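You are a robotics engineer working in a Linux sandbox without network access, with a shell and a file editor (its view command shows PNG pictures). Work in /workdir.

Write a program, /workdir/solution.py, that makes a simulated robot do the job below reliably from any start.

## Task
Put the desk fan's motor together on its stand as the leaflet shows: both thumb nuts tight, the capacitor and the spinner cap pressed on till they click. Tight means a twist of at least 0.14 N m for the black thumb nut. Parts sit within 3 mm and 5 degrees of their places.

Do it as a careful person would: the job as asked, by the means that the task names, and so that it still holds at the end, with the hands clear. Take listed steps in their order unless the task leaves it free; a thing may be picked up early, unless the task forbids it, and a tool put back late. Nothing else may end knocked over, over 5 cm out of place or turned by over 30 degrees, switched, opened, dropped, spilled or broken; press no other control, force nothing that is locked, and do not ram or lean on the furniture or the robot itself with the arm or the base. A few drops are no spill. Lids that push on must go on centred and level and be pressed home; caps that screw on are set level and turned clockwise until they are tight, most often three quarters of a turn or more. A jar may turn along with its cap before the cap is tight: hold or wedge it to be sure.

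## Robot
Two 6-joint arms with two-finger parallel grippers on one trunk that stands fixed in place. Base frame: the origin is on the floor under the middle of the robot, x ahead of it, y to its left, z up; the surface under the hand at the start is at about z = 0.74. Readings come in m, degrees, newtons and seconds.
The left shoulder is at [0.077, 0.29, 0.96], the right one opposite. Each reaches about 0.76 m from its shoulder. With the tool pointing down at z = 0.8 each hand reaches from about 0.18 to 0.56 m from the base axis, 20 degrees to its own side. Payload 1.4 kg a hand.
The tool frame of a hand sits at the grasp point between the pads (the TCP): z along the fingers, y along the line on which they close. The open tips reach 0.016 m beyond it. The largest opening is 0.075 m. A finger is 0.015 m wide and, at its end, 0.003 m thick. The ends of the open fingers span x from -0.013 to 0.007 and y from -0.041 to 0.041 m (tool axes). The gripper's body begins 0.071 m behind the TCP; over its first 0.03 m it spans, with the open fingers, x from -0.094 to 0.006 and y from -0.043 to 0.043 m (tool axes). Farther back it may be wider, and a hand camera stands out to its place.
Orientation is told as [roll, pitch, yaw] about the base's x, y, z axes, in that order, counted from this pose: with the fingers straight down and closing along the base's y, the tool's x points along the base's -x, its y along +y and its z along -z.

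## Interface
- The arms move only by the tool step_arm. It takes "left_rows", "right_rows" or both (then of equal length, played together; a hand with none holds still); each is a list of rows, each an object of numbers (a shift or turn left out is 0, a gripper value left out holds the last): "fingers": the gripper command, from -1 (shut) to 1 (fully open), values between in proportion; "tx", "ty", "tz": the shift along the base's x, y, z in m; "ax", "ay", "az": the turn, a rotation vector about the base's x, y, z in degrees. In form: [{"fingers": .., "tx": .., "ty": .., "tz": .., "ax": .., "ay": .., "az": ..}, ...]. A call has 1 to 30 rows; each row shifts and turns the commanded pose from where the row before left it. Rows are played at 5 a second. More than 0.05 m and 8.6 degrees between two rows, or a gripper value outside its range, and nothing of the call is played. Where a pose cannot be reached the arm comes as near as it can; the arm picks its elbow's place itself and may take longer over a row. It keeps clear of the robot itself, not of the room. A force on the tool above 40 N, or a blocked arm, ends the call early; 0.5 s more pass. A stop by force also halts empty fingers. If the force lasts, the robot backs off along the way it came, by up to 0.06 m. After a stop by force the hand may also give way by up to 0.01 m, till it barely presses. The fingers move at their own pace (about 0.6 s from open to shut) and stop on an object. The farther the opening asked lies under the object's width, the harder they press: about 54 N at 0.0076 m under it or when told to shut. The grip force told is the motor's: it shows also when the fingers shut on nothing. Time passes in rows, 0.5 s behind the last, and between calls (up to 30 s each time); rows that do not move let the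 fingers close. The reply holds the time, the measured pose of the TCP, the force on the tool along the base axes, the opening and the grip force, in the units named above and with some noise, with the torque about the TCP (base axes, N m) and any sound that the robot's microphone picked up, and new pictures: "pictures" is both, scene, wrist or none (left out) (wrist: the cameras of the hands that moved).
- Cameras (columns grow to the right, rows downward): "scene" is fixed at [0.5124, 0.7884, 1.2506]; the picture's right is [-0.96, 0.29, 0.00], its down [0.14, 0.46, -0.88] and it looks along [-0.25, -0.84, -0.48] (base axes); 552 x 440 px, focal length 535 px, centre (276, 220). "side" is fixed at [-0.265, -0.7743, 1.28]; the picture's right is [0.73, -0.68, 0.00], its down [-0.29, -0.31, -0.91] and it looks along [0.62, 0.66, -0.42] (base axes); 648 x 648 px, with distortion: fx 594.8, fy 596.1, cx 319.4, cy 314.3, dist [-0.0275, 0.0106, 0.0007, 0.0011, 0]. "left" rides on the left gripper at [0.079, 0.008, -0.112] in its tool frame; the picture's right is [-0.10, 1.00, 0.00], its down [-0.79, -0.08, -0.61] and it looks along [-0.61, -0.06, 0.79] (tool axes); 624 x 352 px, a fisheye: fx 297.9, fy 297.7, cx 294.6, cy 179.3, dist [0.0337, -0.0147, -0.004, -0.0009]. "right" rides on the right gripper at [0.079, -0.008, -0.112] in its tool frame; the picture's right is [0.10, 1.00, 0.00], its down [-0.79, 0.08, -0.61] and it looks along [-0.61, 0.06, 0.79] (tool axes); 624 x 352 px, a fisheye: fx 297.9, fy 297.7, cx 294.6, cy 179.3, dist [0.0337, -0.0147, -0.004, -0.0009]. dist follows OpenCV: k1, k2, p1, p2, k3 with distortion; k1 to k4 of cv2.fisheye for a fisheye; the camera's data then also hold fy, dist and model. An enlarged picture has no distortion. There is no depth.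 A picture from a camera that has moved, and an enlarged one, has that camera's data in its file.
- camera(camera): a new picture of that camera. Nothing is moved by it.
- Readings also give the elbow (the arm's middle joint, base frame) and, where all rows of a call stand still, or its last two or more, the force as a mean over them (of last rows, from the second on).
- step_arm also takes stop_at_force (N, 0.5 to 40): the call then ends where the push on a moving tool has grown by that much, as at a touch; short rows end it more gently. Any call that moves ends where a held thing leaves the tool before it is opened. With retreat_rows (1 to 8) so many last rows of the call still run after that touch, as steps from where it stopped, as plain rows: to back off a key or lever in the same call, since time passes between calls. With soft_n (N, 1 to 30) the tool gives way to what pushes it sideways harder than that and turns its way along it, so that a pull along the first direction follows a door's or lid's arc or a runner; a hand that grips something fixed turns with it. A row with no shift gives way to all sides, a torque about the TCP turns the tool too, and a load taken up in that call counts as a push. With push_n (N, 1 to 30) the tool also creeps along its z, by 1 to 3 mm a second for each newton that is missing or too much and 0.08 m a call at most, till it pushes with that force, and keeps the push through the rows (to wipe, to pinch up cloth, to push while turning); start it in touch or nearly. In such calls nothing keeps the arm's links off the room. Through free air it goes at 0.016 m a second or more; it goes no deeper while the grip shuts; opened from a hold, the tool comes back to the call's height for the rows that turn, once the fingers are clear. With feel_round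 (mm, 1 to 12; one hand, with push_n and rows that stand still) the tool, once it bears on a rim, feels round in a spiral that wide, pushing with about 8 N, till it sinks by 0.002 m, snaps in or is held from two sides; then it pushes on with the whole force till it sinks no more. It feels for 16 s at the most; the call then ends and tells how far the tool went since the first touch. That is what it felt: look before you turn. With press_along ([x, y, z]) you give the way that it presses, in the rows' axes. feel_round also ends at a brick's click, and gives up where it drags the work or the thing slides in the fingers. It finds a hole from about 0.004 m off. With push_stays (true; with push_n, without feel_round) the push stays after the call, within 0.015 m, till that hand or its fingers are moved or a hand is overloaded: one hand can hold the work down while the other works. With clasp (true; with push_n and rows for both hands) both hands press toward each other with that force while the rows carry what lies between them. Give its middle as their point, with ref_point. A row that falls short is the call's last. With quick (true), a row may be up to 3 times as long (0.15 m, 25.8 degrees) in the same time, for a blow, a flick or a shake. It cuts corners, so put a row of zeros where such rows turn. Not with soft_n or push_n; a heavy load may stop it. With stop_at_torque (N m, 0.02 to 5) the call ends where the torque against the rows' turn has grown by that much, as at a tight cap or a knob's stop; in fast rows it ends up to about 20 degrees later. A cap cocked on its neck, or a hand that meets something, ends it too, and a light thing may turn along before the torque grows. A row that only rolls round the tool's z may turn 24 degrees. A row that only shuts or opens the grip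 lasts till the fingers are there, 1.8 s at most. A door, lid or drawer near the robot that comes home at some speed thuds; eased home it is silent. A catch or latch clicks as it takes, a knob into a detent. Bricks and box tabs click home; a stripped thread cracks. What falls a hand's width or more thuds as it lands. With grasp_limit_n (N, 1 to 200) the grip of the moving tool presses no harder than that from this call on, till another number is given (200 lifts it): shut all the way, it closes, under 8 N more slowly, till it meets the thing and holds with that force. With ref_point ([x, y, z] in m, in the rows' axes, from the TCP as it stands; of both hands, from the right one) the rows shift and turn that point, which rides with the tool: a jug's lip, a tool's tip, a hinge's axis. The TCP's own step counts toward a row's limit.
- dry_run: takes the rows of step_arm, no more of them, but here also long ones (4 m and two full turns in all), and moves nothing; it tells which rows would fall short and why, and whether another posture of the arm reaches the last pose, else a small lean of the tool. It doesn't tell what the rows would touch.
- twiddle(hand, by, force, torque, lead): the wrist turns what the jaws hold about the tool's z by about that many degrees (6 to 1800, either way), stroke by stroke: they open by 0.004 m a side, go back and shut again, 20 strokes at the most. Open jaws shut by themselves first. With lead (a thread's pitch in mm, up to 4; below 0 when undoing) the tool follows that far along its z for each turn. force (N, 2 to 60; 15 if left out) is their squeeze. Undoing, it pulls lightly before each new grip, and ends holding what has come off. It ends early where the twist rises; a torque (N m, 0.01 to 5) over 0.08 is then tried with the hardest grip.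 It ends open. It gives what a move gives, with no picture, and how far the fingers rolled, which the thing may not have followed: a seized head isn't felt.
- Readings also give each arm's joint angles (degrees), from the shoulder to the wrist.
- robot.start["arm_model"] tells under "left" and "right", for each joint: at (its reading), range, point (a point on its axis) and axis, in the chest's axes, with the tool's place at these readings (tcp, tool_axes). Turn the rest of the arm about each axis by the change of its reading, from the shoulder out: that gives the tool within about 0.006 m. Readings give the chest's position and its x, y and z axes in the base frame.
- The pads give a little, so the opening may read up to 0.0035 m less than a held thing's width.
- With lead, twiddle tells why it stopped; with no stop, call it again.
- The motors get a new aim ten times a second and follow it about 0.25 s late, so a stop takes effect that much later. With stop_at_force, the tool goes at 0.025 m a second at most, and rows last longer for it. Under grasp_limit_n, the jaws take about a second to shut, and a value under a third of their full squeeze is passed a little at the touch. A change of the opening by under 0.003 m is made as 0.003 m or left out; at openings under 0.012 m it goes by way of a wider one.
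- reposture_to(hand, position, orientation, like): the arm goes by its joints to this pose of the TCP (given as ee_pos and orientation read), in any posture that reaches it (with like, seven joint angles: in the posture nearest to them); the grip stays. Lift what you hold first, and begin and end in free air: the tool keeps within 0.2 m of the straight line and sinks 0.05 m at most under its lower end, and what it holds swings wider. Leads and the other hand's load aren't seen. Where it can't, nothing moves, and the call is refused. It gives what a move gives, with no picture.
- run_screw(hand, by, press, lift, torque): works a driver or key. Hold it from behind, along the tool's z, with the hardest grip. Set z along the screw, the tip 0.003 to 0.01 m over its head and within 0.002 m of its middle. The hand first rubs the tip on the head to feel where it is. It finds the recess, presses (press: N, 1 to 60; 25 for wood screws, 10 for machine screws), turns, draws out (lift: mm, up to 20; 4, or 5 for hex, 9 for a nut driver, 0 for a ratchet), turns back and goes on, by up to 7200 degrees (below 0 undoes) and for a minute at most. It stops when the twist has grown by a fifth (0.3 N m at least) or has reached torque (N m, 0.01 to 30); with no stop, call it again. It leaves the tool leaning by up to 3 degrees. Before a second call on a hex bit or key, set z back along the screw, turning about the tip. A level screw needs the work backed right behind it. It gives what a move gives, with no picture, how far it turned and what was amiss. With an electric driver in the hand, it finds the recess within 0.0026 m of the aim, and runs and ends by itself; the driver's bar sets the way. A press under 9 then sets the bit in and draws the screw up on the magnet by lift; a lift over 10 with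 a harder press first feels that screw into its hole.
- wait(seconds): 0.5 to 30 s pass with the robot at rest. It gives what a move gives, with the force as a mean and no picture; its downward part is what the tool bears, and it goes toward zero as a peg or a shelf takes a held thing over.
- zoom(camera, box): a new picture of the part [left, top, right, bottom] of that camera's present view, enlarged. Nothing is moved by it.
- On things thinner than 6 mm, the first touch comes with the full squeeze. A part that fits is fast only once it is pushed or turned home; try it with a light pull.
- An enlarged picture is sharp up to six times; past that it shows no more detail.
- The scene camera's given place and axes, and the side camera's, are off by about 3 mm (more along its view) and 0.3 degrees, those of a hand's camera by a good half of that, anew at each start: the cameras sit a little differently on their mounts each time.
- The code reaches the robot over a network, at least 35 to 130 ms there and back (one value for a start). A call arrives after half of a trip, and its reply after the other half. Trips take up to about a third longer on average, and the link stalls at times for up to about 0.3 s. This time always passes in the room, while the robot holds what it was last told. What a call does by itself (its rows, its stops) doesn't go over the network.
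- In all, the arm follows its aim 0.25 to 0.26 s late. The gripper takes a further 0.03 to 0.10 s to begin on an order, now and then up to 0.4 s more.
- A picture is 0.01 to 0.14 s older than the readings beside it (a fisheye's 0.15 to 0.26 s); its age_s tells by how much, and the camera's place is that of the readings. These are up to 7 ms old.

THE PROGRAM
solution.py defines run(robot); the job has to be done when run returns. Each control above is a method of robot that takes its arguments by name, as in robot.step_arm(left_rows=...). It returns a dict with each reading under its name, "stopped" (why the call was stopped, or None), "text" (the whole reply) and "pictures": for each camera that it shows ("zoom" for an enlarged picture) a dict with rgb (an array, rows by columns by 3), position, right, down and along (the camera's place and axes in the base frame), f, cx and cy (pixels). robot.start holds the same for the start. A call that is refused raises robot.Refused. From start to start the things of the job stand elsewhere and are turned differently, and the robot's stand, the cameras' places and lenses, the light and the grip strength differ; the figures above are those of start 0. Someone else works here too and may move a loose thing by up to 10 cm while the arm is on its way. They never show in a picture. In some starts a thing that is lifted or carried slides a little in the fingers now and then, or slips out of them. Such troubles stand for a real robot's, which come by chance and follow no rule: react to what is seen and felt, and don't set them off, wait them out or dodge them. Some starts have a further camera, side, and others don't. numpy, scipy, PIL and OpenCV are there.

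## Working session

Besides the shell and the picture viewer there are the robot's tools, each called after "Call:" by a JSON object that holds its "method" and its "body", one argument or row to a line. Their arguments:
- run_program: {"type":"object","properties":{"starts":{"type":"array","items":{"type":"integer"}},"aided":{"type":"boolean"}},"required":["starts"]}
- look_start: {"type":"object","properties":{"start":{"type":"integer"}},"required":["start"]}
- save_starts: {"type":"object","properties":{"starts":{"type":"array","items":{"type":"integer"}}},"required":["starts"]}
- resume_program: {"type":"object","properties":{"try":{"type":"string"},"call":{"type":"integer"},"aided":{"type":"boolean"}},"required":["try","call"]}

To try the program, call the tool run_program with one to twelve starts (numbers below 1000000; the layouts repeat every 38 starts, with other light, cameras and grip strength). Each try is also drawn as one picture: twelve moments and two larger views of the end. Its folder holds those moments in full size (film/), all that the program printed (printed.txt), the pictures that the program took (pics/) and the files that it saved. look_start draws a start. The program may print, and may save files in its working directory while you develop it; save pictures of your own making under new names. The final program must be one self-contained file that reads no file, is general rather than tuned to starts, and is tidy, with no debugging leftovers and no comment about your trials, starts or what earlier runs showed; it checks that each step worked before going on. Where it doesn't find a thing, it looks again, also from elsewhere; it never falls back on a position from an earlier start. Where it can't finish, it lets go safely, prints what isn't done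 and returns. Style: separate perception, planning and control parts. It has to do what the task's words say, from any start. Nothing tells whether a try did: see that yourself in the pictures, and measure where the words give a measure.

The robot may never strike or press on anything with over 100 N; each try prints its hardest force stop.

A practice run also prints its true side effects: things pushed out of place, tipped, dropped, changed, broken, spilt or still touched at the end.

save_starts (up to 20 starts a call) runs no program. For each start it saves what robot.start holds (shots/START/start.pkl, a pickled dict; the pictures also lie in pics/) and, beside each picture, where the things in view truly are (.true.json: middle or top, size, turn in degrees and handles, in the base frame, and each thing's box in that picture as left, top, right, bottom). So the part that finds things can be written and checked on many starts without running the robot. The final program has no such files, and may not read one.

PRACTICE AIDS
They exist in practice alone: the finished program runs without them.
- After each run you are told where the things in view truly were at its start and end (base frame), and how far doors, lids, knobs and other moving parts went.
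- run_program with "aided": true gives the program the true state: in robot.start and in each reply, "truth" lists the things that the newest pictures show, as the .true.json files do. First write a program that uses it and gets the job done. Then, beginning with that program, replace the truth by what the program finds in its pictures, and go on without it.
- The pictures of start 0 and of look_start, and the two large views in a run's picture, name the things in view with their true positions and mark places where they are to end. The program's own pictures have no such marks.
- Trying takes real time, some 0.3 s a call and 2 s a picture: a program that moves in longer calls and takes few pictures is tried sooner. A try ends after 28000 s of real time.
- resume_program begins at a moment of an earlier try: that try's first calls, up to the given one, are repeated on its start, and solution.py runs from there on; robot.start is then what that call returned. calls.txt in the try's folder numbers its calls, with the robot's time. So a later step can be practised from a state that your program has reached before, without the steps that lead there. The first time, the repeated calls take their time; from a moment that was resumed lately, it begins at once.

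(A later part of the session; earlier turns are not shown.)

Call:
{"method": "run_program", "body": {
  "starts": [460,476,478,481,482,483,486,487,488,489,490,491]
}}

```text
start 460: the program ran to its end; ended at 1517 s after 842 calls; force stops 0; side effects: none; picture: runs/042_start460/film.png
truly, at the start (base frame, m): blue motor stand middle [0.541, -0.004, 0.783], turned -84.0 degrees; bronze bush middle [0.485, 0.289, 0.756], turned 149.0 degrees; wound stator middle [0.4, -0.126, 0.765], turned 79.0 degrees; rotor with its shaft middle [0.605, 0.325, 0.804], turned -90.0 degrees; red fibre collar middle [0.575, 0.38, 0.753], turned 79.0 degrees; front motor shell middle [0.39, -0.312, 0.756], turned 30.0 degrees; teal fan blade middle [0.568, -0.304, 0.761], turned -177.0 degrees; black thumb nut middle [0.5, 0.377, 0.754], turned -17.0 degrees; black thumb nut middle [0.445, 0.243, 0.749], turned -179.0 degrees; yellow run capacitor middle [0.399, 0.316, 0.755], turned 10.0 degrees; white spinner cap middle [0.327, 0.398, 0.752], turned -2.0 degrees; mug middle [0.17, -0.61, 0.847], turned 110.0 degrees; large fan parts board middle [0.507, -0.213, 0.744], turned -93.0 degrees; green water bowl middle [0.08, -0.73, 0.828], turned 90.0 degrees; small fan parts board middle [0.51, 0.325, 0.752], turned -90.0 degrees
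truly, at the end (base frame, m): blue motor stand middle [0.426, 0.029, 0.783], turned -97.0 degrees; bronze bush middle [0.427, 0.041, 0.766], turned 170.0 degrees; wound stator middle [0.427, 0.041, 0.786], turned 173.0 degrees; rotor with its shaft middle [0.427, 0.041, 0.814], turned -61.0 degrees; red fibre collar middle [0.426, 0.041, 0.8], turned -176.0 degrees; front motor shell middle [0.427, 0.041, 0.805], turned 173.0 degrees; teal fan blade middle [0.417, 0.043, 0.843], turned -162.0 degrees; black thumb nut middle [0.449, 0.013, 0.817], turned 146.0 degrees; black thumb nut middle [0.405, 0.07, 0.817], turned 135.0 degrees; yellow run capacitor middle [0.42, -0.017, 0.766], turned -97.0 degrees; white spinner cap middle [0.427, 0.041, 0.866], turned 82.0 degrees; mug middle [0.17, -0.61, 0.847], turned 110.0 degrees; small fan parts board middle [0.51, 0.325, 0.752], turned -90.0 degrees; insulating tape middle [-0.03, -0.57, 0.809], turned 90.0 degrees; green water bowl middle [0.08, -0.73, 0.828], turned 90.0 degrees; large fan parts board middle [0.507, -0.213, 0.744], turned -93.0 degrees
FAULTS drop near the stand ['rotor', 'thumb nut', 'fan blade']
Setback: FAULT: dropped the rotor
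Setback: FAULT: dropped the thumb nut
Setback: FAULT: dropped the fan blade
The motor is put together.
calls 842 sim 1516.9 real 3980 cpu 400

start 476: the program ran to its end; ended at 1512 s after 812 calls; force stops 0; side effects: none; picture: runs/042_start476/film.png
truly, at the start (base frame, m): blue motor stand middle [0.431, 0.042, 0.783], turned -175.0 degrees; bronze bush middle [0.51, 0.294, 0.747], turned -87.0 degrees; wound stator middle [0.249, -0.098, 0.761], turned 168.0 degrees; rotor with its shaft middle [0.455, 0.325, 0.804], turned -90.0 degrees; red fibre collar middle [0.48, 0.383, 0.753], turned 119.0 degrees; front motor shell middle [0.209, -0.287, 0.755], turned 176.0 degrees; teal fan blade middle [0.401, -0.318, 0.761], turned -144.0 degrees; black thumb nut middle [0.325, 0.361, 0.754], turned -90.0 degrees; black thumb nut middle [0.216, 0.311, 0.748], turned -131.0 degrees; yellow run capacitor middle [0.216, 0.264, 0.753], turned -180.0 degrees; white spinner cap middle [0.316, 0.407, 0.754], turned 66.0 degrees; large fan parts board middle [0.36, -0.22, 0.744], turned -90.0 degrees; small fan parts board middle [0.36, 0.325, 0.752], turned -90.0 degrees; fan motor leaflet middle [0.622, -0.025, 0.873], turned -90.0 degrees
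truly, at the end (base frame, m): blue motor stand middle [0.376, 0.017, 0.783], turned -147.0 degrees; bronze bush middle [0.387, 0.022, 0.766], turned 77.0 degrees; wound stator middle [0.386, 0.024, 0.786], turned 123.0 degrees; rotor with its shaft middle [0.386, 0.022, 0.814], turned -147.0 degrees; red fibre collar middle [0.387, 0.022, 0.8], turned 28.0 degrees; front motor shell middle [0.386, 0.023, 0.805], turned 122.0 degrees; teal fan blade middle [0.394, 0.017, 0.843], turned -2.0 degrees; black thumb nut middle [0.379, -0.012, 0.817], turned -161.0 degrees; black thumb nut middle [0.394, 0.059, 0.817], turned 164.0 degrees; yellow run capacitor middle [0.335, -0.009, 0.767], turned 33.0 degrees; white spinner cap middle [0.386, 0.022, 0.866], turned -73.0 degrees; small fan parts board middle [0.36, 0.325, 0.752], turned -90.0 degrees; large fan parts board middle [0.36, -0.22, 0.744], turned -90.0 degrees; mug middle [0.02, -0.61, 0.847], turned 110.0 degrees; red t-shirt middle [0.641, 0.339, 0.772], its own corners (two of the hem, then the upper outer ends) [[0.637, 0.418, 0.741], [0.645, 0.346, 0.741], [0.543, 0.29, 0.741], [0.718, 0.394, 0.741]], the middle of its top edge [0.619, 0.255, 0.745], 20% lying open
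truly, parts that move: light switch rocker turns from -7 (shut) to 7 (open) degrees: 7 at the start, 7 to 7 on the way, 7 at the end
FAULTS drop near the stand ['stator', 'thumb nut', 'fan blade']
Setback: FAULT: dropped the stator
Setback: FAULT: dropped the thumb nut
Setback: FAULT: dropped the fan blade
The motor is put together.
calls 812 sim 1512.5 real 3863 cpu 422

start 478: the program ran to its end; ended at 304 s after 125 calls; force stops 0; side effects: fan stand is still touched; picture: runs/042_start478/film.png
truly, at the start (base frame, m): blue motor stand middle [0.567, 0.021, 0.783], turned -88.0 degrees; bronze bush middle [0.631, 0.369, 0.756], turned 139.0 degrees; wound stator middle [0.393, -0.131, 0.763], turned -175.0 degrees; rotor with its shaft middle [0.605, 0.325, 0.804], turned -90.0 degrees; red fibre collar middle [0.593, 0.277, 0.753], turned -19.0 degrees; front motor shell middle [0.359, -0.324, 0.755], turned 144.0 degrees; teal fan blade middle [0.55, -0.292, 0.761], turned -82.0 degrees; black thumb nut middle [0.38, 0.363, 0.754], turned -173.0 degrees; black thumb nut middle [0.409, 0.261, 0.754], turned 137.0 degrees; yellow run capacitor middle [0.39, 0.319, 0.755], turned 148.0 degrees; white spinner cap middle [0.421, 0.387, 0.758], turned 46.0 degrees; large fan parts board middle [0.494, -0.246, 0.744], turned -92.0 degrees; small fan parts board middle [0.51, 0.325, 0.752], turned -90.0 degrees
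truly, at the end (base frame, m): blue motor stand middle [0.424, 0.059, 0.808], turned -89.0 degrees; bronze bush middle [0.442, 0.091, 0.8], turned -20.0 degrees; wound stator middle [0.393, -0.131, 0.763], turned -175.0 degrees; rotor with its shaft middle [0.605, 0.325, 0.804], turned -90.0 degrees; red fibre collar middle [0.593, 0.277, 0.753], turned -19.0 degrees; front motor shell middle [0.359, -0.324, 0.755], turned 144.0 degrees; teal fan blade middle [0.55, -0.292, 0.761], turned -82.0 degrees; black thumb nut middle [0.38, 0.363, 0.754], turned -173.0 degrees; black thumb nut middle [0.409, 0.261, 0.754], turned 137.0 degrees; yellow run capacitor middle [0.39, 0.319, 0.755], turned 147.0 degrees; white spinner cap middle [0.421, 0.387, 0.758], turned 46.0 degrees; mug middle [0.17, -0.61, 0.847], turned 110.0 degrees; small fan parts board middle [0.51, 0.325, 0.752], turned -90.0 degrees; large fan parts board middle [0.494, -0.246, 0.744], turned -92.0 degrees; insulating tape middle [-0.03, -0.57, 0.809], turned 90.0 degrees; fan motor leaflet middle [0.779, -0.067, 0.873], turned -95.0 degrees
FAULTS drop near the stand ['bush', 'collar', 'thumb nut']
Setback: no clear way
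Setback: FAULT: dropped the bush
Setback: no clear way
Setback: no clear way
Setback: no clear way
py", line 2762, in run
    job.run()
    ~~~~~~~^^
  File "solution.py", line 2589, in run
    if not self.persist(10, self.mount, thing, step):
           ~~~~~~~~~~~~^^^^^^^^^^^^^^^^^^^^^^^^^^^^^
  File "solution.py", line 2569, in persist
    self.recover()
    ~~~~~~~~~~~~^^
  File "solution.py", line 2640, in <lambda>
    f = getattr(cls, name); setattr(cls, name, lambda self, *a, **k: g(f, self, *a, **k))
                                                                     ~^^^^^^^^^^^^^^^^^^
  File "solution.py", line 2760, in _
    if 'FAULT' not in lost[-1] and lost[-3:] == lost[-1:] * 3 or sum('not to be found' in x for x in lost[-2:]) == 2: raise SystemError('given up: ' + lost[-1])
                                                                                                                      ^^^^^^^^^^^^^^^^^^^^^^^^^^^^^^^^^^^^^^^^^^
SystemError: given up: no clear way

calls 125 sim 303.5 real 1009 cpu 172

start 481: the program ran to its end; ended at 1479 s after 753 calls; force stops 0; side effects: none; picture: runs/042_start481/film.png
truly, at the start (base frame, m): blue motor stand middle [0.434, 0.038, 0.783], turned -19.0 degrees; bronze bush middle [0.494, 0.404, 0.748], turned -50.0 degrees; wound stator middle [0.343, -0.128, 0.765], turned 177.0 degrees; rotor with its shaft middle [0.505, 0.325, 0.804], turned -90.0 degrees; red fibre collar middle [0.468, 0.371, 0.753], turned 41.0 degrees; front motor shell middle [0.271, -0.265, 0.755], turned -74.0 degrees; teal fan blade middle [0.459, -0.203, 0.761], turned -97.0 degrees; black thumb nut middle [0.375, 0.361, 0.754], turned -90.0 degrees; black thumb nut middle [0.362, 0.256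, 0.754], turned -48.0 degrees; yellow run capacitor middle [0.299, 0.302, 0.755], turned -13.0 degrees; white spinner cap middle [0.329, 0.373, 0.758], turned -55.0 degrees; small fan parts board middle [0.41, 0.325, 0.752], turned -90.0 degrees; large fan parts board middle [0.415, -0.189, 0.744], turned -97.0 degrees; fan motor leaflet middle [0.692, 0.023, 0.873], turned -89.0 degrees
truly, at the end (base frame, m): blue motor stand middle [0.345, 0.047, 0.783], turned -5.0 degrees; bronze bush middle [0.333, 0.047, 0.766], turned -134.0 degrees; wound stator middle [0.332, 0.047, 0.786], turned -95.0 degrees; rotor with its shaft middle [0.333, 0.047, 0.814], turned -139.0 degrees; red fibre collar middle [0.333, 0.048, 0.8], turned -136.0 degrees; front motor shell middle [0.333, 0.048, 0.805], turned 85.0 degrees; teal fan blade middle [0.334, 0.038, 0.843], turned -47.0 degrees; black thumb nut middle [0.36, 0.071, 0.817], turned -161.0 degrees; black thumb nut middle [0.305, 0.024, 0.817], turned 73.0 degrees; yellow run capacitor middle [0.392, 0.043, 0.767], turned 175.0 degrees; white spinner cap middle [0.371, 0.093, 0.843], turned -101.0 degrees; small fan parts board middle [0.409, 0.326, 0.752], turned -90.0 degrees; red t-shirt middle [0.691, 0.339, 0.772], its own corners (two of the hem, then the upper outer ends) [[0.687, 0.418, 0.741], [0.695, 0.346, 0.741], [0.593, 0.29, 0.741], [0.768, 0.394, 0.741]], the middle of its top edge [0.669, 0.256, 0.745], 20% lying open; mug middle [0.07, -0.61, 0.847], turned 110.0 degrees; large fan parts board middle [0.415, -0.189, 0.744], turned -97.0 degrees; fan motor leaflet middle [0.692, 0.023, 0.873], turned -89.0 degrees
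truly, parts that move: light switch rocker turns from -7 (shut) to 7 (open) degrees: 7 at the start, 7 to 7 on the way, 7 at the end
FAULTS drop near the stand ['collar', 'thumb nut', 'spinner cap']
Setback: FAULT: dropped the collar
Setback: FAULT: dropped the thumb nut
Setback: FAULT: dropped the spinner cap
Setback: the spinner cap is not to be found
Setback: the spinner cap is not to be found

    job.run()
    ~~~~~~~^^
  File "solution.py", line 2589, in run
    if not self.persist(10, self.mount, thing, step):
           ~~~~~~~~~~~~^^^^^^^^^^^^^^^^^^^^^^^^^^^^^
  File "solution.py", line 2569, in persist
    self.recover()
    ~~~~~~~~~~~~^^
  File "solution.py", line 2640, in <lambda>
    f = getattr(cls, name); setattr(cls, name, lambda self, *a, **k: g(f, self, *a, **k))
                                                                     ~^^^^^^^^^^^^^^^^^^
  File "solution.py", line 2760, in _
    if 'FAULT' not in lost[-1] and lost[-3:] == lost[-1:] * 3 or sum('not to be found' in x for x in lost[-2:]) == 2: raise SystemError('given up: ' + lost[-1])
                                                                                                                      ^^^^^^^^^^^^^^^^^^^^^^^^^^^^^^^^^^^^^^^^^^
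SystemError: given up: the spinner cap is not to be found

calls 753 sim 1479.0 real 3402 cpu 447

start 482: the program ran to its end; ended at 833 s after 295 calls; force stops 0; side effects: none; picture: runs/042_start482/film.png
truly, at the start (base frame, m): blue motor stand middle [0.479, 0.054, 0.783], turned 68.0 degrees; bronze bush middle [0.456, 0.339, 0.756], turned 8.0 degrees; wound stator middle [0.31, -0.18, 0.765], turned 70.0 degrees; rotor with its shaft middle [0.505, 0.275, 0.804], turned -90.0 degrees; red fibre collar middle [0.441, 0.274, 0.753], turned 0.0 degrees; front motor shell middle [0.29, -0.367, 0.755], turned 162.0 degrees; teal fan blade middle [0.454, -0.242, 0.761], turned -170.0 degrees; black thumb nut middle [0.342, 0.332, 0.754], turned 17.0 degrees; black thumb nut middle [0.355, 0.239, 0.754], turned -54.0 degrees; yellow run capacitor middle [0.3, 0.215, 0.755], turned -59.0 degrees; white spinner cap middle [0.264, 0.327, 0.754], turned -23.0 degrees; small fan parts board middle [0.41, 0.275, 0.752], turned -90.0 degrees; large fan parts board middle [0.41, -0.276, 0.744], turned -94.0 degrees; red t-shirt middle [0.691, 0.289, 0.772], its own corners (two of the hem, then the upper outer ends) [[0.687, 0.368, 0.741], [0.695, 0.296, 0.741], [0.593, 0.24, 0.741], [0.768, 0.344, 0.741]], the middle of its top edge [0.669, 0.205, 0.745], 20% lying open; fan motor leaflet middle [0.695, -0.038, 0.873], turned -88.0 degrees
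truly, at the end (base frame, m): blue motor stand middle [0.362, 0.029, 0.783], turned 67.0 degrees; bronze bush middle [0.357, 0.018, 0.766], turned 22.0 degrees; wound stator middle [0.356, 0.018, 0.786], turned 157.0 degrees; rotor with its shaft middle [0.357, 0.019, 0.814], turned -130.0 degrees; red fibre collar middle [0.357, 0.019, 0.8], turned -25.0 degrees; front motor shell middle [0.358, 0.02, 0.836], turned -22.0 degrees; teal fan blade middle [0.454, -0.242, 0.761], turned -170.0 degrees; black thumb nut middle [0.342, 0.332, 0.754], turned 17.0 degrees; black thumb nut middle [0.355, 0.239, 0.754], turned -54.0 degrees; yellow run capacitor middle [0.3, 0.215, 0.755], turned -70.0 degrees; white spinner cap middle [0.264, 0.327, 0.754], turned -24.0 degrees; large fan parts board middle [0.41, -0.276, 0.744], turned -94.0 degrees; small fan parts board middle [0.41, 0.275, 0.752], turned -90.0 degrees
truly, parts that move: light switch rocker turns from -7 (shut) to 7 (open) degrees: 7 at the start, 7 to 7 on the way, 7 at the end
FAULTS drop near the stand ['stator', 'shell', 'fan blade']
Setback: FAULT: dropped the stator
Setback: FAULT: dropped the shell
Setback: the shell is not to be found
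Setback: the shell is not to be found
in run
    job.run()
    ~~~~~~~^^
  File "solution.py", line 2589, in run
    if not self.persist(10, self.mount, thing, step):
           ~~~~~~~~~~~~^^^^^^^^^^^^^^^^^^^^^^^^^^^^^
  File "solution.py", line 2569, in persist
    self.recover()
    ~~~~~~~~~~~~^^
  File "solution.py", line 2640, in <lambda>
    f = getattr(cls, name); setattr(cls, name, lambda self, *a, **k: g(f, self, *a, **k))
                                                                     ~^^^^^^^^^^^^^^^^^^
  File "solution.py", line 2760, in _
    if 'FAULT' not in lost[-1] and lost[-3:] == lost[-1:] * 3 or sum('not to be found' in x for x in lost[-2:]) == 2: raise SystemError('given up: ' + lost[-1])
                                                                                                                      ^^^^^^^^^^^^^^^^^^^^^^^^^^^^^^^^^^^^^^^^^^
SystemError: given up: the shell is not to be found

calls 295 sim 830.0 real 2168 cpu 466

start 483: the program ran to its end; ended at 402 s after 172 calls; force stops 0; side effects: none; picture: runs/042_start483/film.png
truly, at the start (base frame, m): blue motor stand middle [0.503, 0.132, 0.783], turned -41.0 degrees; bronze bush middle [0.541, 0.271, 0.756], turned 55.0 degrees; wound stator middle [0.343, -0.169, 0.765], turned -60.0 degrees; rotor with its shaft middle [0.555, 0.325, 0.804], turned -90.0 degrees; red fibre collar middle [0.614, 0.37, 0.746], turned -87.0 degrees; front motor shell middle [0.305, -0.297, 0.755], turned -150.0 degrees; teal fan blade middle [0.494, -0.186, 0.761], turned -78.0 degrees; black thumb nut middle [0.467, 0.406, 0.746], turned -66.0 degrees; black thumb nut middle [0.408, 0.312, 0.754], turned 69.0 degrees; yellow run capacitor middle [0.339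, 0.307, 0.755], turned 73.0 degrees; white spinner cap middle [0.452, 0.348, 0.758], turned 61.0 degrees; small fan parts board middle [0.46, 0.325, 0.752], turned -90.0 degrees; large fan parts board middle [0.462, -0.204, 0.744], turned -86.0 degrees
truly, at the end (base frame, m): blue motor stand middle [0.378, 0.014, 0.783], turned -10.0 degrees; bronze bush middle [0.367, 0.016, 0.766], turned -10.0 degrees; wound stator middle [0.366, 0.016, 0.786], turned -10.0 degrees; rotor with its shaft middle [0.368, 0.016, 0.814], turned -48.0 degrees; red fibre collar middle [0.614, 0.37, 0.746], turned -87.0 degrees; front motor shell middle [0.305, -0.297, 0.755], turned -150.0 degrees; teal fan blade middle [0.494, -0.186, 0.761], turned -78.0 degrees; black thumb nut middle [0.467, 0.406, 0.746], turned -66.0 degrees; black thumb nut middle [0.408, 0.312, 0.754], turned 69.0 degrees; yellow run capacitor middle [0.339, 0.307, 0.755], turned 77.0 degrees; white spinner cap middle [0.452, 0.348, 0.758], turned 61.0 degrees; red t-shirt middle [0.741, 0.339, 0.772], its own corners (two of the hem, then the upper outer ends) [[0.737, 0.418, 0.741], [0.745, 0.346, 0.741], [0.643, 0.29, 0.741], [0.818, 0.394, 0.741]], the middle of its top edge [0.719, 0.256, 0.745], 20% lying open; small fan parts board middle [0.46, 0.325, 0.752], turned -90.0 degrees; mug middle [0.12, -0.61, 0.847], turned 110.0 degrees; fan motor leaflet middle [0.742, 0.015, 0.873], turned -90.0 degrees; large fan parts board middle [0.462, -0.204, 0.744], turned -86.0 degrees
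FAULTS drop near the stand ['bush', 'shell', 'capacitor']
Setback: FAULT: dropped the bush
Setback: there is no way to grip the collar
Setback: there is no way to grip the collar
Setback: there is no way to grip the collar

    job.run()
    ~~~~~~~^^
  File "solution.py", line 2589, in run
    if not self.persist(10, self.mount, thing, step):
           ~~~~~~~~~~~~^^^^^^^^^^^^^^^^^^^^^^^^^^^^^
  File "solution.py", line 2569, in persist
    self.recover()
    ~~~~~~~~~~~~^^
  File "solution.py", line 2640, in <lambda>
    f = getattr(cls, name); setattr(cls, name, lambda self, *a, **k: g(f, self, *a, **k))
                                                                     ~^^^^^^^^^^^^^^^^^^
  File "solution.py", line 2760, in _
    if 'FAULT' not in lost[-1] and lost[-3:] == lost[-1:] * 3 or sum('not to be found' in x for x in lost[-2:]) == 2: raise SystemError('given up: ' + lost[-1])
                                                                                                                      ^^^^^^^^^^^^^^^^^^^^^^^^^^^^^^^^^^^^^^^^^^
SystemError: given up: there is no way to grip the collar

calls 172 sim 398.9 real 1288 cpu 210

start 486: the program ran to its end; ended at 625 s after 220 calls; force stops 0; side effects: none; picture: runs/042_start486/film.png
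truly, at the start (base frame, m): blue motor stand middle [0.489, 0.094, 0.783], turned 108.0 degrees; bronze bush middle [0.334, 0.248, 0.748], turned 121.0 degrees; wound stator middle [0.353, -0.105, 0.762], turned -160.0 degrees; rotor with its shaft middle [0.555, 0.325, 0.804], turned -90.0 degrees; red fibre collar middle [0.46, 0.323, 0.753], turned -99.0 degrees; front motor shell middle [0.307, -0.353, 0.755], turned 123.0 degrees; teal fan blade middle [0.496, -0.291, 0.761], turned 147.0 degrees; black thumb nut middle [0.396, 0.403, 0.748], turned -73.0 degrees; black thumb nut middle [0.366, 0.325, 0.754], turned -167.0 degrees; yellow run capacitor middle [0.36, 0.289, 0.76], turned -90.0 degrees; white spinner cap middle [0.438, 0.367, 0.758], turned -23.0 degrees; mug middle [0.12, -0.61, 0.847], turned 110.0 degrees; large fan parts board middle [0.441, -0.225, 0.744], turned -92.0 degrees; small fan parts board middle [0.46, 0.325, 0.752], turned -90.0 degrees
truly, at the end (base frame, m): blue motor stand middle [0.38, 0.05, 0.783], turned 92.0 degrees; bronze bush middle [0.381, 0.039, 0.768], turned 93.0 degrees; wound stator middle [0.371, 0.022, 0.802], turned 137.0 degrees; rotor with its shaft middle [0.555, 0.325, 0.804], turned -90.0 degrees; red fibre collar middle [0.46, 0.323, 0.753], turned -100.0 degrees; front motor shell middle [0.307, -0.353, 0.755], turned 123.0 degrees; teal fan blade middle [0.496, -0.291, 0.761], turned 147.0 degrees; black thumb nut middle [0.396, 0.404, 0.748], turned -72.0 degrees; black thumb nut middle [0.366, 0.326, 0.754], turned -167.0 degrees; yellow run capacitor middle [0.36, 0.29, 0.76], turned -90.0 degrees; white spinner cap middle [0.438, 0.367, 0.758], turned -23.0 degrees; large fan parts board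 middle [0.441, -0.225, 0.744], turned -92.0 degrees; small fan parts board middle [0.46, 0.325, 0.752], turned -90.0 degrees; fan motor leaflet middle [0.734, -0.022, 0.873], turned -94.0 degrees
FAULTS drop near the stand ['stator', 'shell', 'capacitor']
Setback: FAULT: dropped the stator
Setback: the stator is not to be found
Setback: the stator is not to be found
n run
    job.run()
    ~~~~~~~^^
  File "solution.py", line 2589, in run
    if not self.persist(10, self.mount, thing, step):
           ~~~~~~~~~~~~^^^^^^^^^^^^^^^^^^^^^^^^^^^^^
  File "solution.py", line 2569, in persist
    self.recover()
    ~~~~~~~~~~~~^^
  File "solution.py", line 2640, in <lambda>
    f = getattr(cls, name); setattr(cls, name, lambda self, *a, **k: g(f, self, *a, **k))
                                                                     ~^^^^^^^^^^^^^^^^^^
  File "solution.py", line 2760, in _
    if 'FAULT' not in lost[-1] and lost[-3:] == lost[-1:] * 3 or sum('not to be found' in x for x in lost[-2:]) == 2: raise SystemError('given up: ' + lost[-1])
                                                                                                                      ^^^^^^^^^^^^^^^^^^^^^^^^^^^^^^^^^^^^^^^^^^
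SystemError: given up: the stator is not to be found

calls 220 sim 624.4 real 1818 cpu 345

start 487: the program ran to its end; ended at 1435 s after 721 calls; force stops 0; side effects: none; picture: runs/042_start487/film.png
truly, at the start (base frame, m): blue motor stand middle [0.446, 0.037, 0.783], turned -47.0 degrees; bronze bush middle [0.429, 0.322, 0.756], turned 159.0 degrees; wound stator middle [0.335, -0.135, 0.765], turned 160.0 degrees; rotor with its shaft middle [0.51, 0.324, 0.804], turned -87.0 degrees; red fibre collar middle [0.521, 0.268, 0.753], turned -105.0 degrees; front motor shell middle [0.281, -0.337, 0.755], turned -72.0 degrees; teal fan blade middle [0.462, -0.237, 0.761], turned -95.0 degrees; black thumb nut middle [0.256, 0.371, 0.746], turned -121.0 degrees; black thumb nut middle [0.29, 0.269, 0.754], turned 44.0 degrees; yellow run capacitor middle [0.334, 0.266, 0.755], turned -30.0 degrees; white spinner cap middle [0.405, 0.366, 0.758], turned -146.0 degrees; large fan parts board middle [0.418, -0.225, 0.744], turned -95.0 degrees; small fan parts board middle [0.415, 0.319, 0.752], turned -87.0 degrees; fan motor leaflet middle [0.686, -0.016, 0.873], turned -89.0 degrees
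truly, at the end (base frame, m): blue motor stand middle [0.366, 0.023, 0.783], turned -31.0 degrees; bronze bush middle [0.356, 0.03, 0.766], turned 13.0 degrees; wound stator middle [0.356, 0.03, 0.786], turned 149.0 degrees; rotor with its shaft middle [0.356, 0.03, 0.814], turned -176.0 degrees; red fibre collar middle [0.356, 0.03, 0.8], turned 111.0 degrees; front motor shell middle [0.356, 0.03, 0.805], turned 149.0 degrees; teal fan blade middle [0.361, 0.021, 0.843], turned -24.0 degrees; black thumb nut middle [0.39, 0.039, 0.817], turned 106.0 degrees; black thumb nut middle [0.32, 0.021, 0.817], turned -73.0 degrees; yellow run capacitor middle [0.406, -0.001, 0.766], turned 150.0 degrees; white spinner cap middle [0.356, 0.03, 0.866], turned 163.0 degrees; mug middle [0.07, -0.61, 0.847], turned 110.0 degrees; small fan parts board middle [0.415, 0.319, 0.752], turned -87.0 degrees; large fan parts board middle [0.418, -0.225, 0.744], turned -95.0 degrees; green water bowl middle [-0.02, -0.73, 0.828], turned 90.0 degrees; insulating tape middle [-0.13, -0.57, 0.809], turned 90.0 degrees
FAULTS drop near the stand ['stator', 'shell', 'fan blade']
Setback: FAULT: dropped the stator
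Setback: FAULT: dropped the shell
Setback: FAULT: dropped the fan blade
The motor is put together.
calls 721 sim 1435.3 real 3482 cpu 434

start 488: the program ran to its end; ended at 676 s after 279 calls; force stops 0; side effects: none; picture: runs/042_start488/film.png
truly, at the start (base frame, m): blue motor stand middle [0.528, -0.064, 0.783], turned 24.0 degrees; bronze bush middle [0.554, 0.113, 0.756], turned -59.0 degrees; wound stator middle [0.369, -0.318, 0.765], turned 55.0 degrees; rotor with its shaft middle [0.555, 0.175, 0.804], turned -90.0 degrees; red fibre collar middle [0.513, 0.11, 0.753], turned -31.0 degrees; front motor shell middle [0.328, -0.413, 0.755], turned 4.0 degrees; teal fan blade middle [0.529, -0.476, 0.761], turned -32.0 degrees; black thumb nut middle [0.368, 0.254, 0.748], turned 72.0 degrees; black thumb nut middle [0.408, 0.156, 0.754], turned 137.0 degrees; yellow run capacitor middle [0.344, 0.162, 0.755], turned 42.0 degrees; white spinner cap middle [0.404, 0.199, 0.758], turned 37.0 degrees; large fan parts board middle [0.47, -0.388, 0.744], turned -83.0 degrees; small fan parts board middle [0.46, 0.175, 0.752], turned -90.0 degrees; fan motor leaflet middle [0.75, -0.14, 0.873], turned -89.0 degrees
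truly, at the end (base frame, m): blue motor stand middle [0.397, 0.002, 0.783], turned 8.0 degrees; bronze bush middle [0.384, 0.0, 0.766], turned -129.0 degrees; wound stator middle [0.385, -0.001, 0.786], turned 98.0 degrees; rotor with its shaft middle [0.384, 0.0, 0.814], turned 131.0 degrees; red fibre collar middle [0.383, -0.001, 0.835], turned -12.0 degrees; front motor shell middle [0.328, -0.413, 0.755], turned 4.0 degrees; teal fan blade middle [0.529, -0.476, 0.761], turned -32.0 degrees; black thumb nut middle [0.368, 0.254, 0.748], turned 71.0 degrees; black thumb nut middle [0.408, 0.156, 0.754], turned 137.0 degrees; yellow run capacitor middle [0.345, 0.162, 0.755], turned 152.0 degrees; white spinner cap middle [0.404, 0.199, 0.758], turned 37.0 degrees; large fan parts board middle [0.47, -0.388, 0.744], turned -83.0 degrees; fan motor leaflet middle [0.75, -0.14, 0.873], turned -89.0 degrees; small fan parts board middle [0.461, 0.175, 0.752], turned -90.0 degrees
FAULTS drop near the stand ['bush', 'collar', 'thumb nut']
Setback: FAULT: dropped the bush
Setback: FAULT: dropped the collar
Setback: the collar is not to be found
Setback: the collar is not to be found
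n run
    job.run()
    ~~~~~~~^^
  File "solution.py", line 2589, in run
    if not self.persist(10, self.mount, thing, step):
           ~~~~~~~~~~~~^^^^^^^^^^^^^^^^^^^^^^^^^^^^^
  File "solution.py", line 2569, in persist
    self.recover()
    ~~~~~~~~~~~~^^
  File "solution.py", line 2640, in <lambda>
    f = getattr(cls, name); setattr(cls, name, lambda self, *a, **k: g(f, self, *a, **k))
                                                                     ~^^^^^^^^^^^^^^^^^^
  File "solution.py", line 2760, in _
    if 'FAULT' not in lost[-1] and lost[-3:] == lost[-1:] * 3 or sum('not to be found' in x for x in lost[-2:]) == 2: raise SystemError('given up: ' + lost[-1])
                                                                                                                      ^^^^^^^^^^^^^^^^^^^^^^^^^^^^^^^^^^^^^^^^^^
SystemError: given up: the collar is not to be found

calls 279 sim 675.9 real 1755 cpu 256

start 489: the program ran to its end; ended at 1497 s after 777 calls; force stops 0; side effects: none; picture: runs/042_start489/film.png
truly, at the start (base frame, m): blue motor stand middle [0.577, 0.086, 0.783], turned -28.0 degrees; bronze bush middle [0.513, 0.321, 0.756], turned -178.0 degrees; wound stator middle [0.404, -0.145, 0.765], turned 26.0 degrees; rotor with its shaft middle [0.584, 0.325, 0.804], turned -89.0 degrees; red fibre collar middle [0.578, 0.368, 0.753], turned -151.0 degrees; front motor shell middle [0.361, -0.248, 0.755], turned 4.0 degrees; teal fan blade middle [0.569, -0.269, 0.761], turned 22.0 degrees; black thumb nut middle [0.483, 0.384, 0.754], turned 43.0 degrees; black thumb nut middle [0.455, 0.288, 0.754], turned -89.0 degrees; yellow run capacitor middle [0.416, 0.265, 0.755], turned -82.0 degrees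; white spinner cap middle [0.441, 0.383, 0.758], turned 93.0 degrees; large fan parts board middle [0.505, -0.217, 0.744], turned -86.0 degrees; small fan parts board middle [0.489, 0.325, 0.752], turned -89.0 degrees
truly, at the end (base frame, m): blue motor stand middle [0.416, 0.049, 0.783], turned 2.0 degrees; bronze bush middle [0.404, 0.048, 0.766], turned -164.0 degrees; wound stator middle [0.403, 0.047, 0.786], turned 2.0 degrees; rotor with its shaft middle [0.404, 0.048, 0.814], turned 61.0 degrees; red fibre collar middle [0.404, 0.048, 0.8], turned -30.0 degrees; front motor shell middle [0.404, 0.048, 0.805], turned 2.0 degrees; teal fan blade middle [0.413, 0.052, 0.843], turned 59.0 degrees; black thumb nut middle [0.428, 0.075, 0.817], turned -39.0 degrees; black thumb nut middle [0.379, 0.022, 0.817], turned 67.0 degrees; yellow run capacitor middle [0.463, 0.05, 0.767], turned 3.0 degrees; white spinner cap middle [0.444, 0.129, 0.75], turned 97.0 degrees; small fan parts board middle [0.489, 0.324, 0.752], turned -90.0 degrees; mug middle [0.17, -0.61, 0.847], turned 110.0 degrees; fan motor leaflet middle [0.795, 0.005, 0.873], turned -90.0 degrees; green water bowl middle [0.08, -0.73, 0.828], turned 90.0 degrees; large fan parts board middle [0.505, -0.217, 0.744], turned -86.0 degrees
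FAULTS drop near the stand ['collar', 'thumb nut', 'spinner cap']
Setback: the collar is not where it was
Setback: FAULT: dropped the collar
Setback: FAULT: dropped the thumb nut
Setback: FAULT: dropped the spinner cap
Setback: no clear way
Setback: no clear way
Setback: no clear way
py", line 2762, in run
    job.run()
    ~~~~~~~^^
  File "solution.py", line 2589, in run
    if not self.persist(10, self.mount, thing, step):
           ~~~~~~~~~~~~^^^^^^^^^^^^^^^^^^^^^^^^^^^^^
  File "solution.py", line 2569, in persist
    self.recover()
    ~~~~~~~~~~~~^^
  File "solution.py", line 2640, in <lambda>
    f = getattr(cls, name); setattr(cls, name, lambda self, *a, **k: g(f, self, *a, **k))
                                                                     ~^^^^^^^^^^^^^^^^^^
  File "solution.py", line 2760, in _
    if 'FAULT' not in lost[-1] and lost[-3:] == lost[-1:] * 3 or sum('not to be found' in x for x in lost[-2:]) == 2: raise SystemError('given up: ' + lost[-1])
                                                                                                                      ^^^^^^^^^^^^^^^^^^^^^^^^^^^^^^^^^^^^^^^^^^
SystemError: given up: no clear way

calls 777 sim 1496.5 real 3647 cpu 434

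start 490: the program ran to its end; ended at 642 s after 207 calls; force stops 0; side effects: none; picture: runs/042_start490/film.png
truly, at the start (base frame, m): blue motor stand middle [0.444, -0.017, 0.783], turned 10.0 degrees; bronze bush middle [0.404, 0.336, 0.756], turned -173.0 degrees; wound stator middle [0.263, -0.186, 0.765], turned 70.0 degrees; rotor with its shaft middle [0.455, 0.275, 0.804], turned -90.0 degrees; red fibre collar middle [0.492, 0.226, 0.753], turned -60.0 degrees; front motor shell middle [0.261, -0.329, 0.758], turned 107.0 degrees; teal fan blade middle [0.424, -0.31, 0.761], turned -164.0 degrees; black thumb nut middle [0.207, 0.339, 0.746], turned 147.0 degrees; black thumb nut middle [0.295, 0.274, 0.754], turned -77.0 degrees; yellow run capacitor middle [0.26, 0.239, 0.76], turned -90.0 degrees; white spinner cap middle [0.187, 0.304, 0.751], turned 40.0 degrees; small fan parts board middle [0.36, 0.275, 0.752], turned -90.0 degrees; large fan parts board middle [0.352, -0.263, 0.744], turned -87.0 degrees; red t-shirt middle [0.641, 0.289, 0.772], its own corners (two of the hem, then the upper outer ends) [[0.637, 0.368, 0.741], [0.645, 0.296, 0.741], [0.543, 0.24, 0.741], [0.718, 0.344, 0.741]], the middle of its top edge [0.619, 0.205, 0.745], 20% lying open; fan motor leaflet middle [0.651, -0.049, 0.873], turned -90.0 degrees; steel test chassis middle [0.53, 0.15, 1.391], turned -90.0 degrees
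truly, at the end (base frame, m): blue motor stand middle [0.374, -0.002, 0.783], turned 9.0 degrees; bronze bush middle [0.361, -0.005, 0.766], turned 120.0 degrees; wound stator middle [0.384, -0.003, 0.799], turned 141.0 degrees; rotor with its shaft middle [0.455, 0.275, 0.804], turned -90.0 degrees; red fibre collar middle [0.492, 0.226, 0.753], turned -60.0 degrees; front motor shell middle [0.261, -0.329, 0.758], turned 107.0 degrees; teal fan blade middle [0.424, -0.31, 0.761], turned -164.0 degrees; black thumb nut middle [0.207, 0.339, 0.746], turned 147.0 degrees; black thumb nut middle [0.295, 0.274, 0.754], turned -77.0 degrees; yellow run capacitor middle [0.26, 0.239, 0.76], turned -90.0 degrees; white spinner cap middle [0.187, 0.304, 0.751], turned 40.0 degrees; large fan parts board middle [0.352, -0.263, 0.744], turned -87.0 degrees; small fan parts board middle [0.36, 0.275, 0.752], turned -90.0 degrees; red t-shirt middle [0.641, 0.289, 0.772], its own corners (two of the hem, then the upper outer ends) [[0.637, 0.368, 0.741], [0.645, 0.296, 0.741], [0.543, 0.24, 0.741], [0.718, 0.344, 0.741]], the middle of its top edge [0.619, 0.205, 0.745], 20% lying open
FAULTS drop near the stand ['stator', 'thumb nut', 'fan blade']
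Setback: FAULT: dropped the stator
Setback: the stator is not to be found
Setback: the stator is not to be found
n run
    job.run()
    ~~~~~~~^^
  File "solution.py", line 2589, in run
    if not self.persist(10, self.mount, thing, step):
           ~~~~~~~~~~~~^^^^^^^^^^^^^^^^^^^^^^^^^^^^^
  File "solution.py", line 2569, in persist
    self.recover()
    ~~~~~~~~~~~~^^
  File "solution.py", line 2640, in <lambda>
    f = getattr(cls, name); setattr(cls, name, lambda self, *a, **k: g(f, self, *a, **k))
                                                                     ~^^^^^^^^^^^^^^^^^^
  File "solution.py", line 2760, in _
    if 'FAULT' not in lost[-1] and lost[-3:] == lost[-1:] * 3 or sum('not to be found' in x for x in lost[-2:]) == 2: raise SystemError('given up: ' + lost[-1])
                                                                                                                      ^^^^^^^^^^^^^^^^^^^^^^^^^^^^^^^^^^^^^^^^^^
SystemError: given up: the stator is not to be found

calls 207 sim 642.2 real 1917 cpu 368

start 491: the program ran to its end; ended at 1501 s after 861 calls; force stops 0; side effects: none; picture: runs/042_start491/film.png
truly, at the start (base frame, m): blue motor stand middle [0.452, 0.047, 0.783], turned -145.0 degrees; bronze bush middle [0.526, 0.328, 0.756], turned -5.0 degrees; wound stator middle [0.288, -0.157, 0.762], turned -135.0 degrees; rotor with its shaft middle [0.505, 0.275, 0.804], turned -90.0 degrees; red fibre collar middle [0.456, 0.327, 0.753], turned 11.0 degrees; front motor shell middle [0.317, -0.368, 0.755], turned 87.0 degrees; teal fan blade middle [0.467, -0.213, 0.761], turned -175.0 degrees; black thumb nut middle [0.404, 0.314, 0.754], turned -165.0 degrees; black thumb nut middle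 [0.356, 0.22, 0.754], turned 149.0 degrees; yellow run capacitor middle [0.268, 0.268, 0.752], turned -180.0 degrees; white spinner cap middle [0.309, 0.354, 0.755], turned 53.0 degrees; small fan parts board middle [0.41, 0.275, 0.752], turned -90.0 degrees; large fan parts board middle [0.41, -0.27, 0.744], turned -90.0 degrees; fan motor leaflet middle [0.685, -0.046, 0.873], turned -92.0 degrees; steel test chassis middle [0.58, 0.15, 1.391], turned -90.0 degrees; red t-shirt middle [0.691, 0.289, 0.772], its own corners (two of the hem, then the upper outer ends) [[0.687, 0.368, 0.741], [0.695, 0.296, 0.741], [0.593, 0.24, 0.741], [0.768, 0.344, 0.741]], the middle of its top edge [0.669, 0.206, 0.745], 20% lying open
truly, at the end (base frame, m): blue motor stand middle [0.354, 0.004, 0.783], turned -128.0 degrees; bronze bush middle [0.361, 0.013, 0.766], turned -36.0 degrees; wound stator middle [0.362, 0.014, 0.786], turned -128.0 degrees; rotor with its shaft middle [0.362, 0.013, 0.814], turned -132.0 degrees; red fibre collar middle [0.362, 0.013, 0.8], turned 144.0 degrees; front motor shell middle [0.362, 0.013, 0.805], turned -128.0 degrees; teal fan blade middle [0.353, 0.009, 0.843], turned -122.0 degrees; black thumb nut middle [0.366, -0.022, 0.817], turned 109.0 degrees; black thumb nut middle [0.357, 0.05, 0.817], turned -51.0 degrees; yellow run capacitor middle [0.324, -0.034, 0.767], turned -130.0 degrees; white spinner cap middle [0.362, 0.013, 0.866], turned -93.0 degrees; small fan parts board middle [0.41, 0.275, 0.752], turned -90.0 degrees; large fan parts board middle [0.41, -0.27, 0.744], turned -90.0 degrees; mug middle [0.07, -0.66, 0.847], turned 110.0 degrees
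truly, parts that move: light switch rocker turns from -7 (shut) to 7 (open) degrees: 7 at the start, 7 to 7 on the way, 7 at the end
FAULTS drop near the stand ['bush', 'collar', 'thumb nut']
Setback: FAULT: dropped the bush
Setback: FAULT: dropped the collar
Setback: FAULT: dropped the thumb nut
Setback: the fingers have missed the nut
The motor is put together.
calls 861 sim 1500.5 real 3841 cpu 357
```

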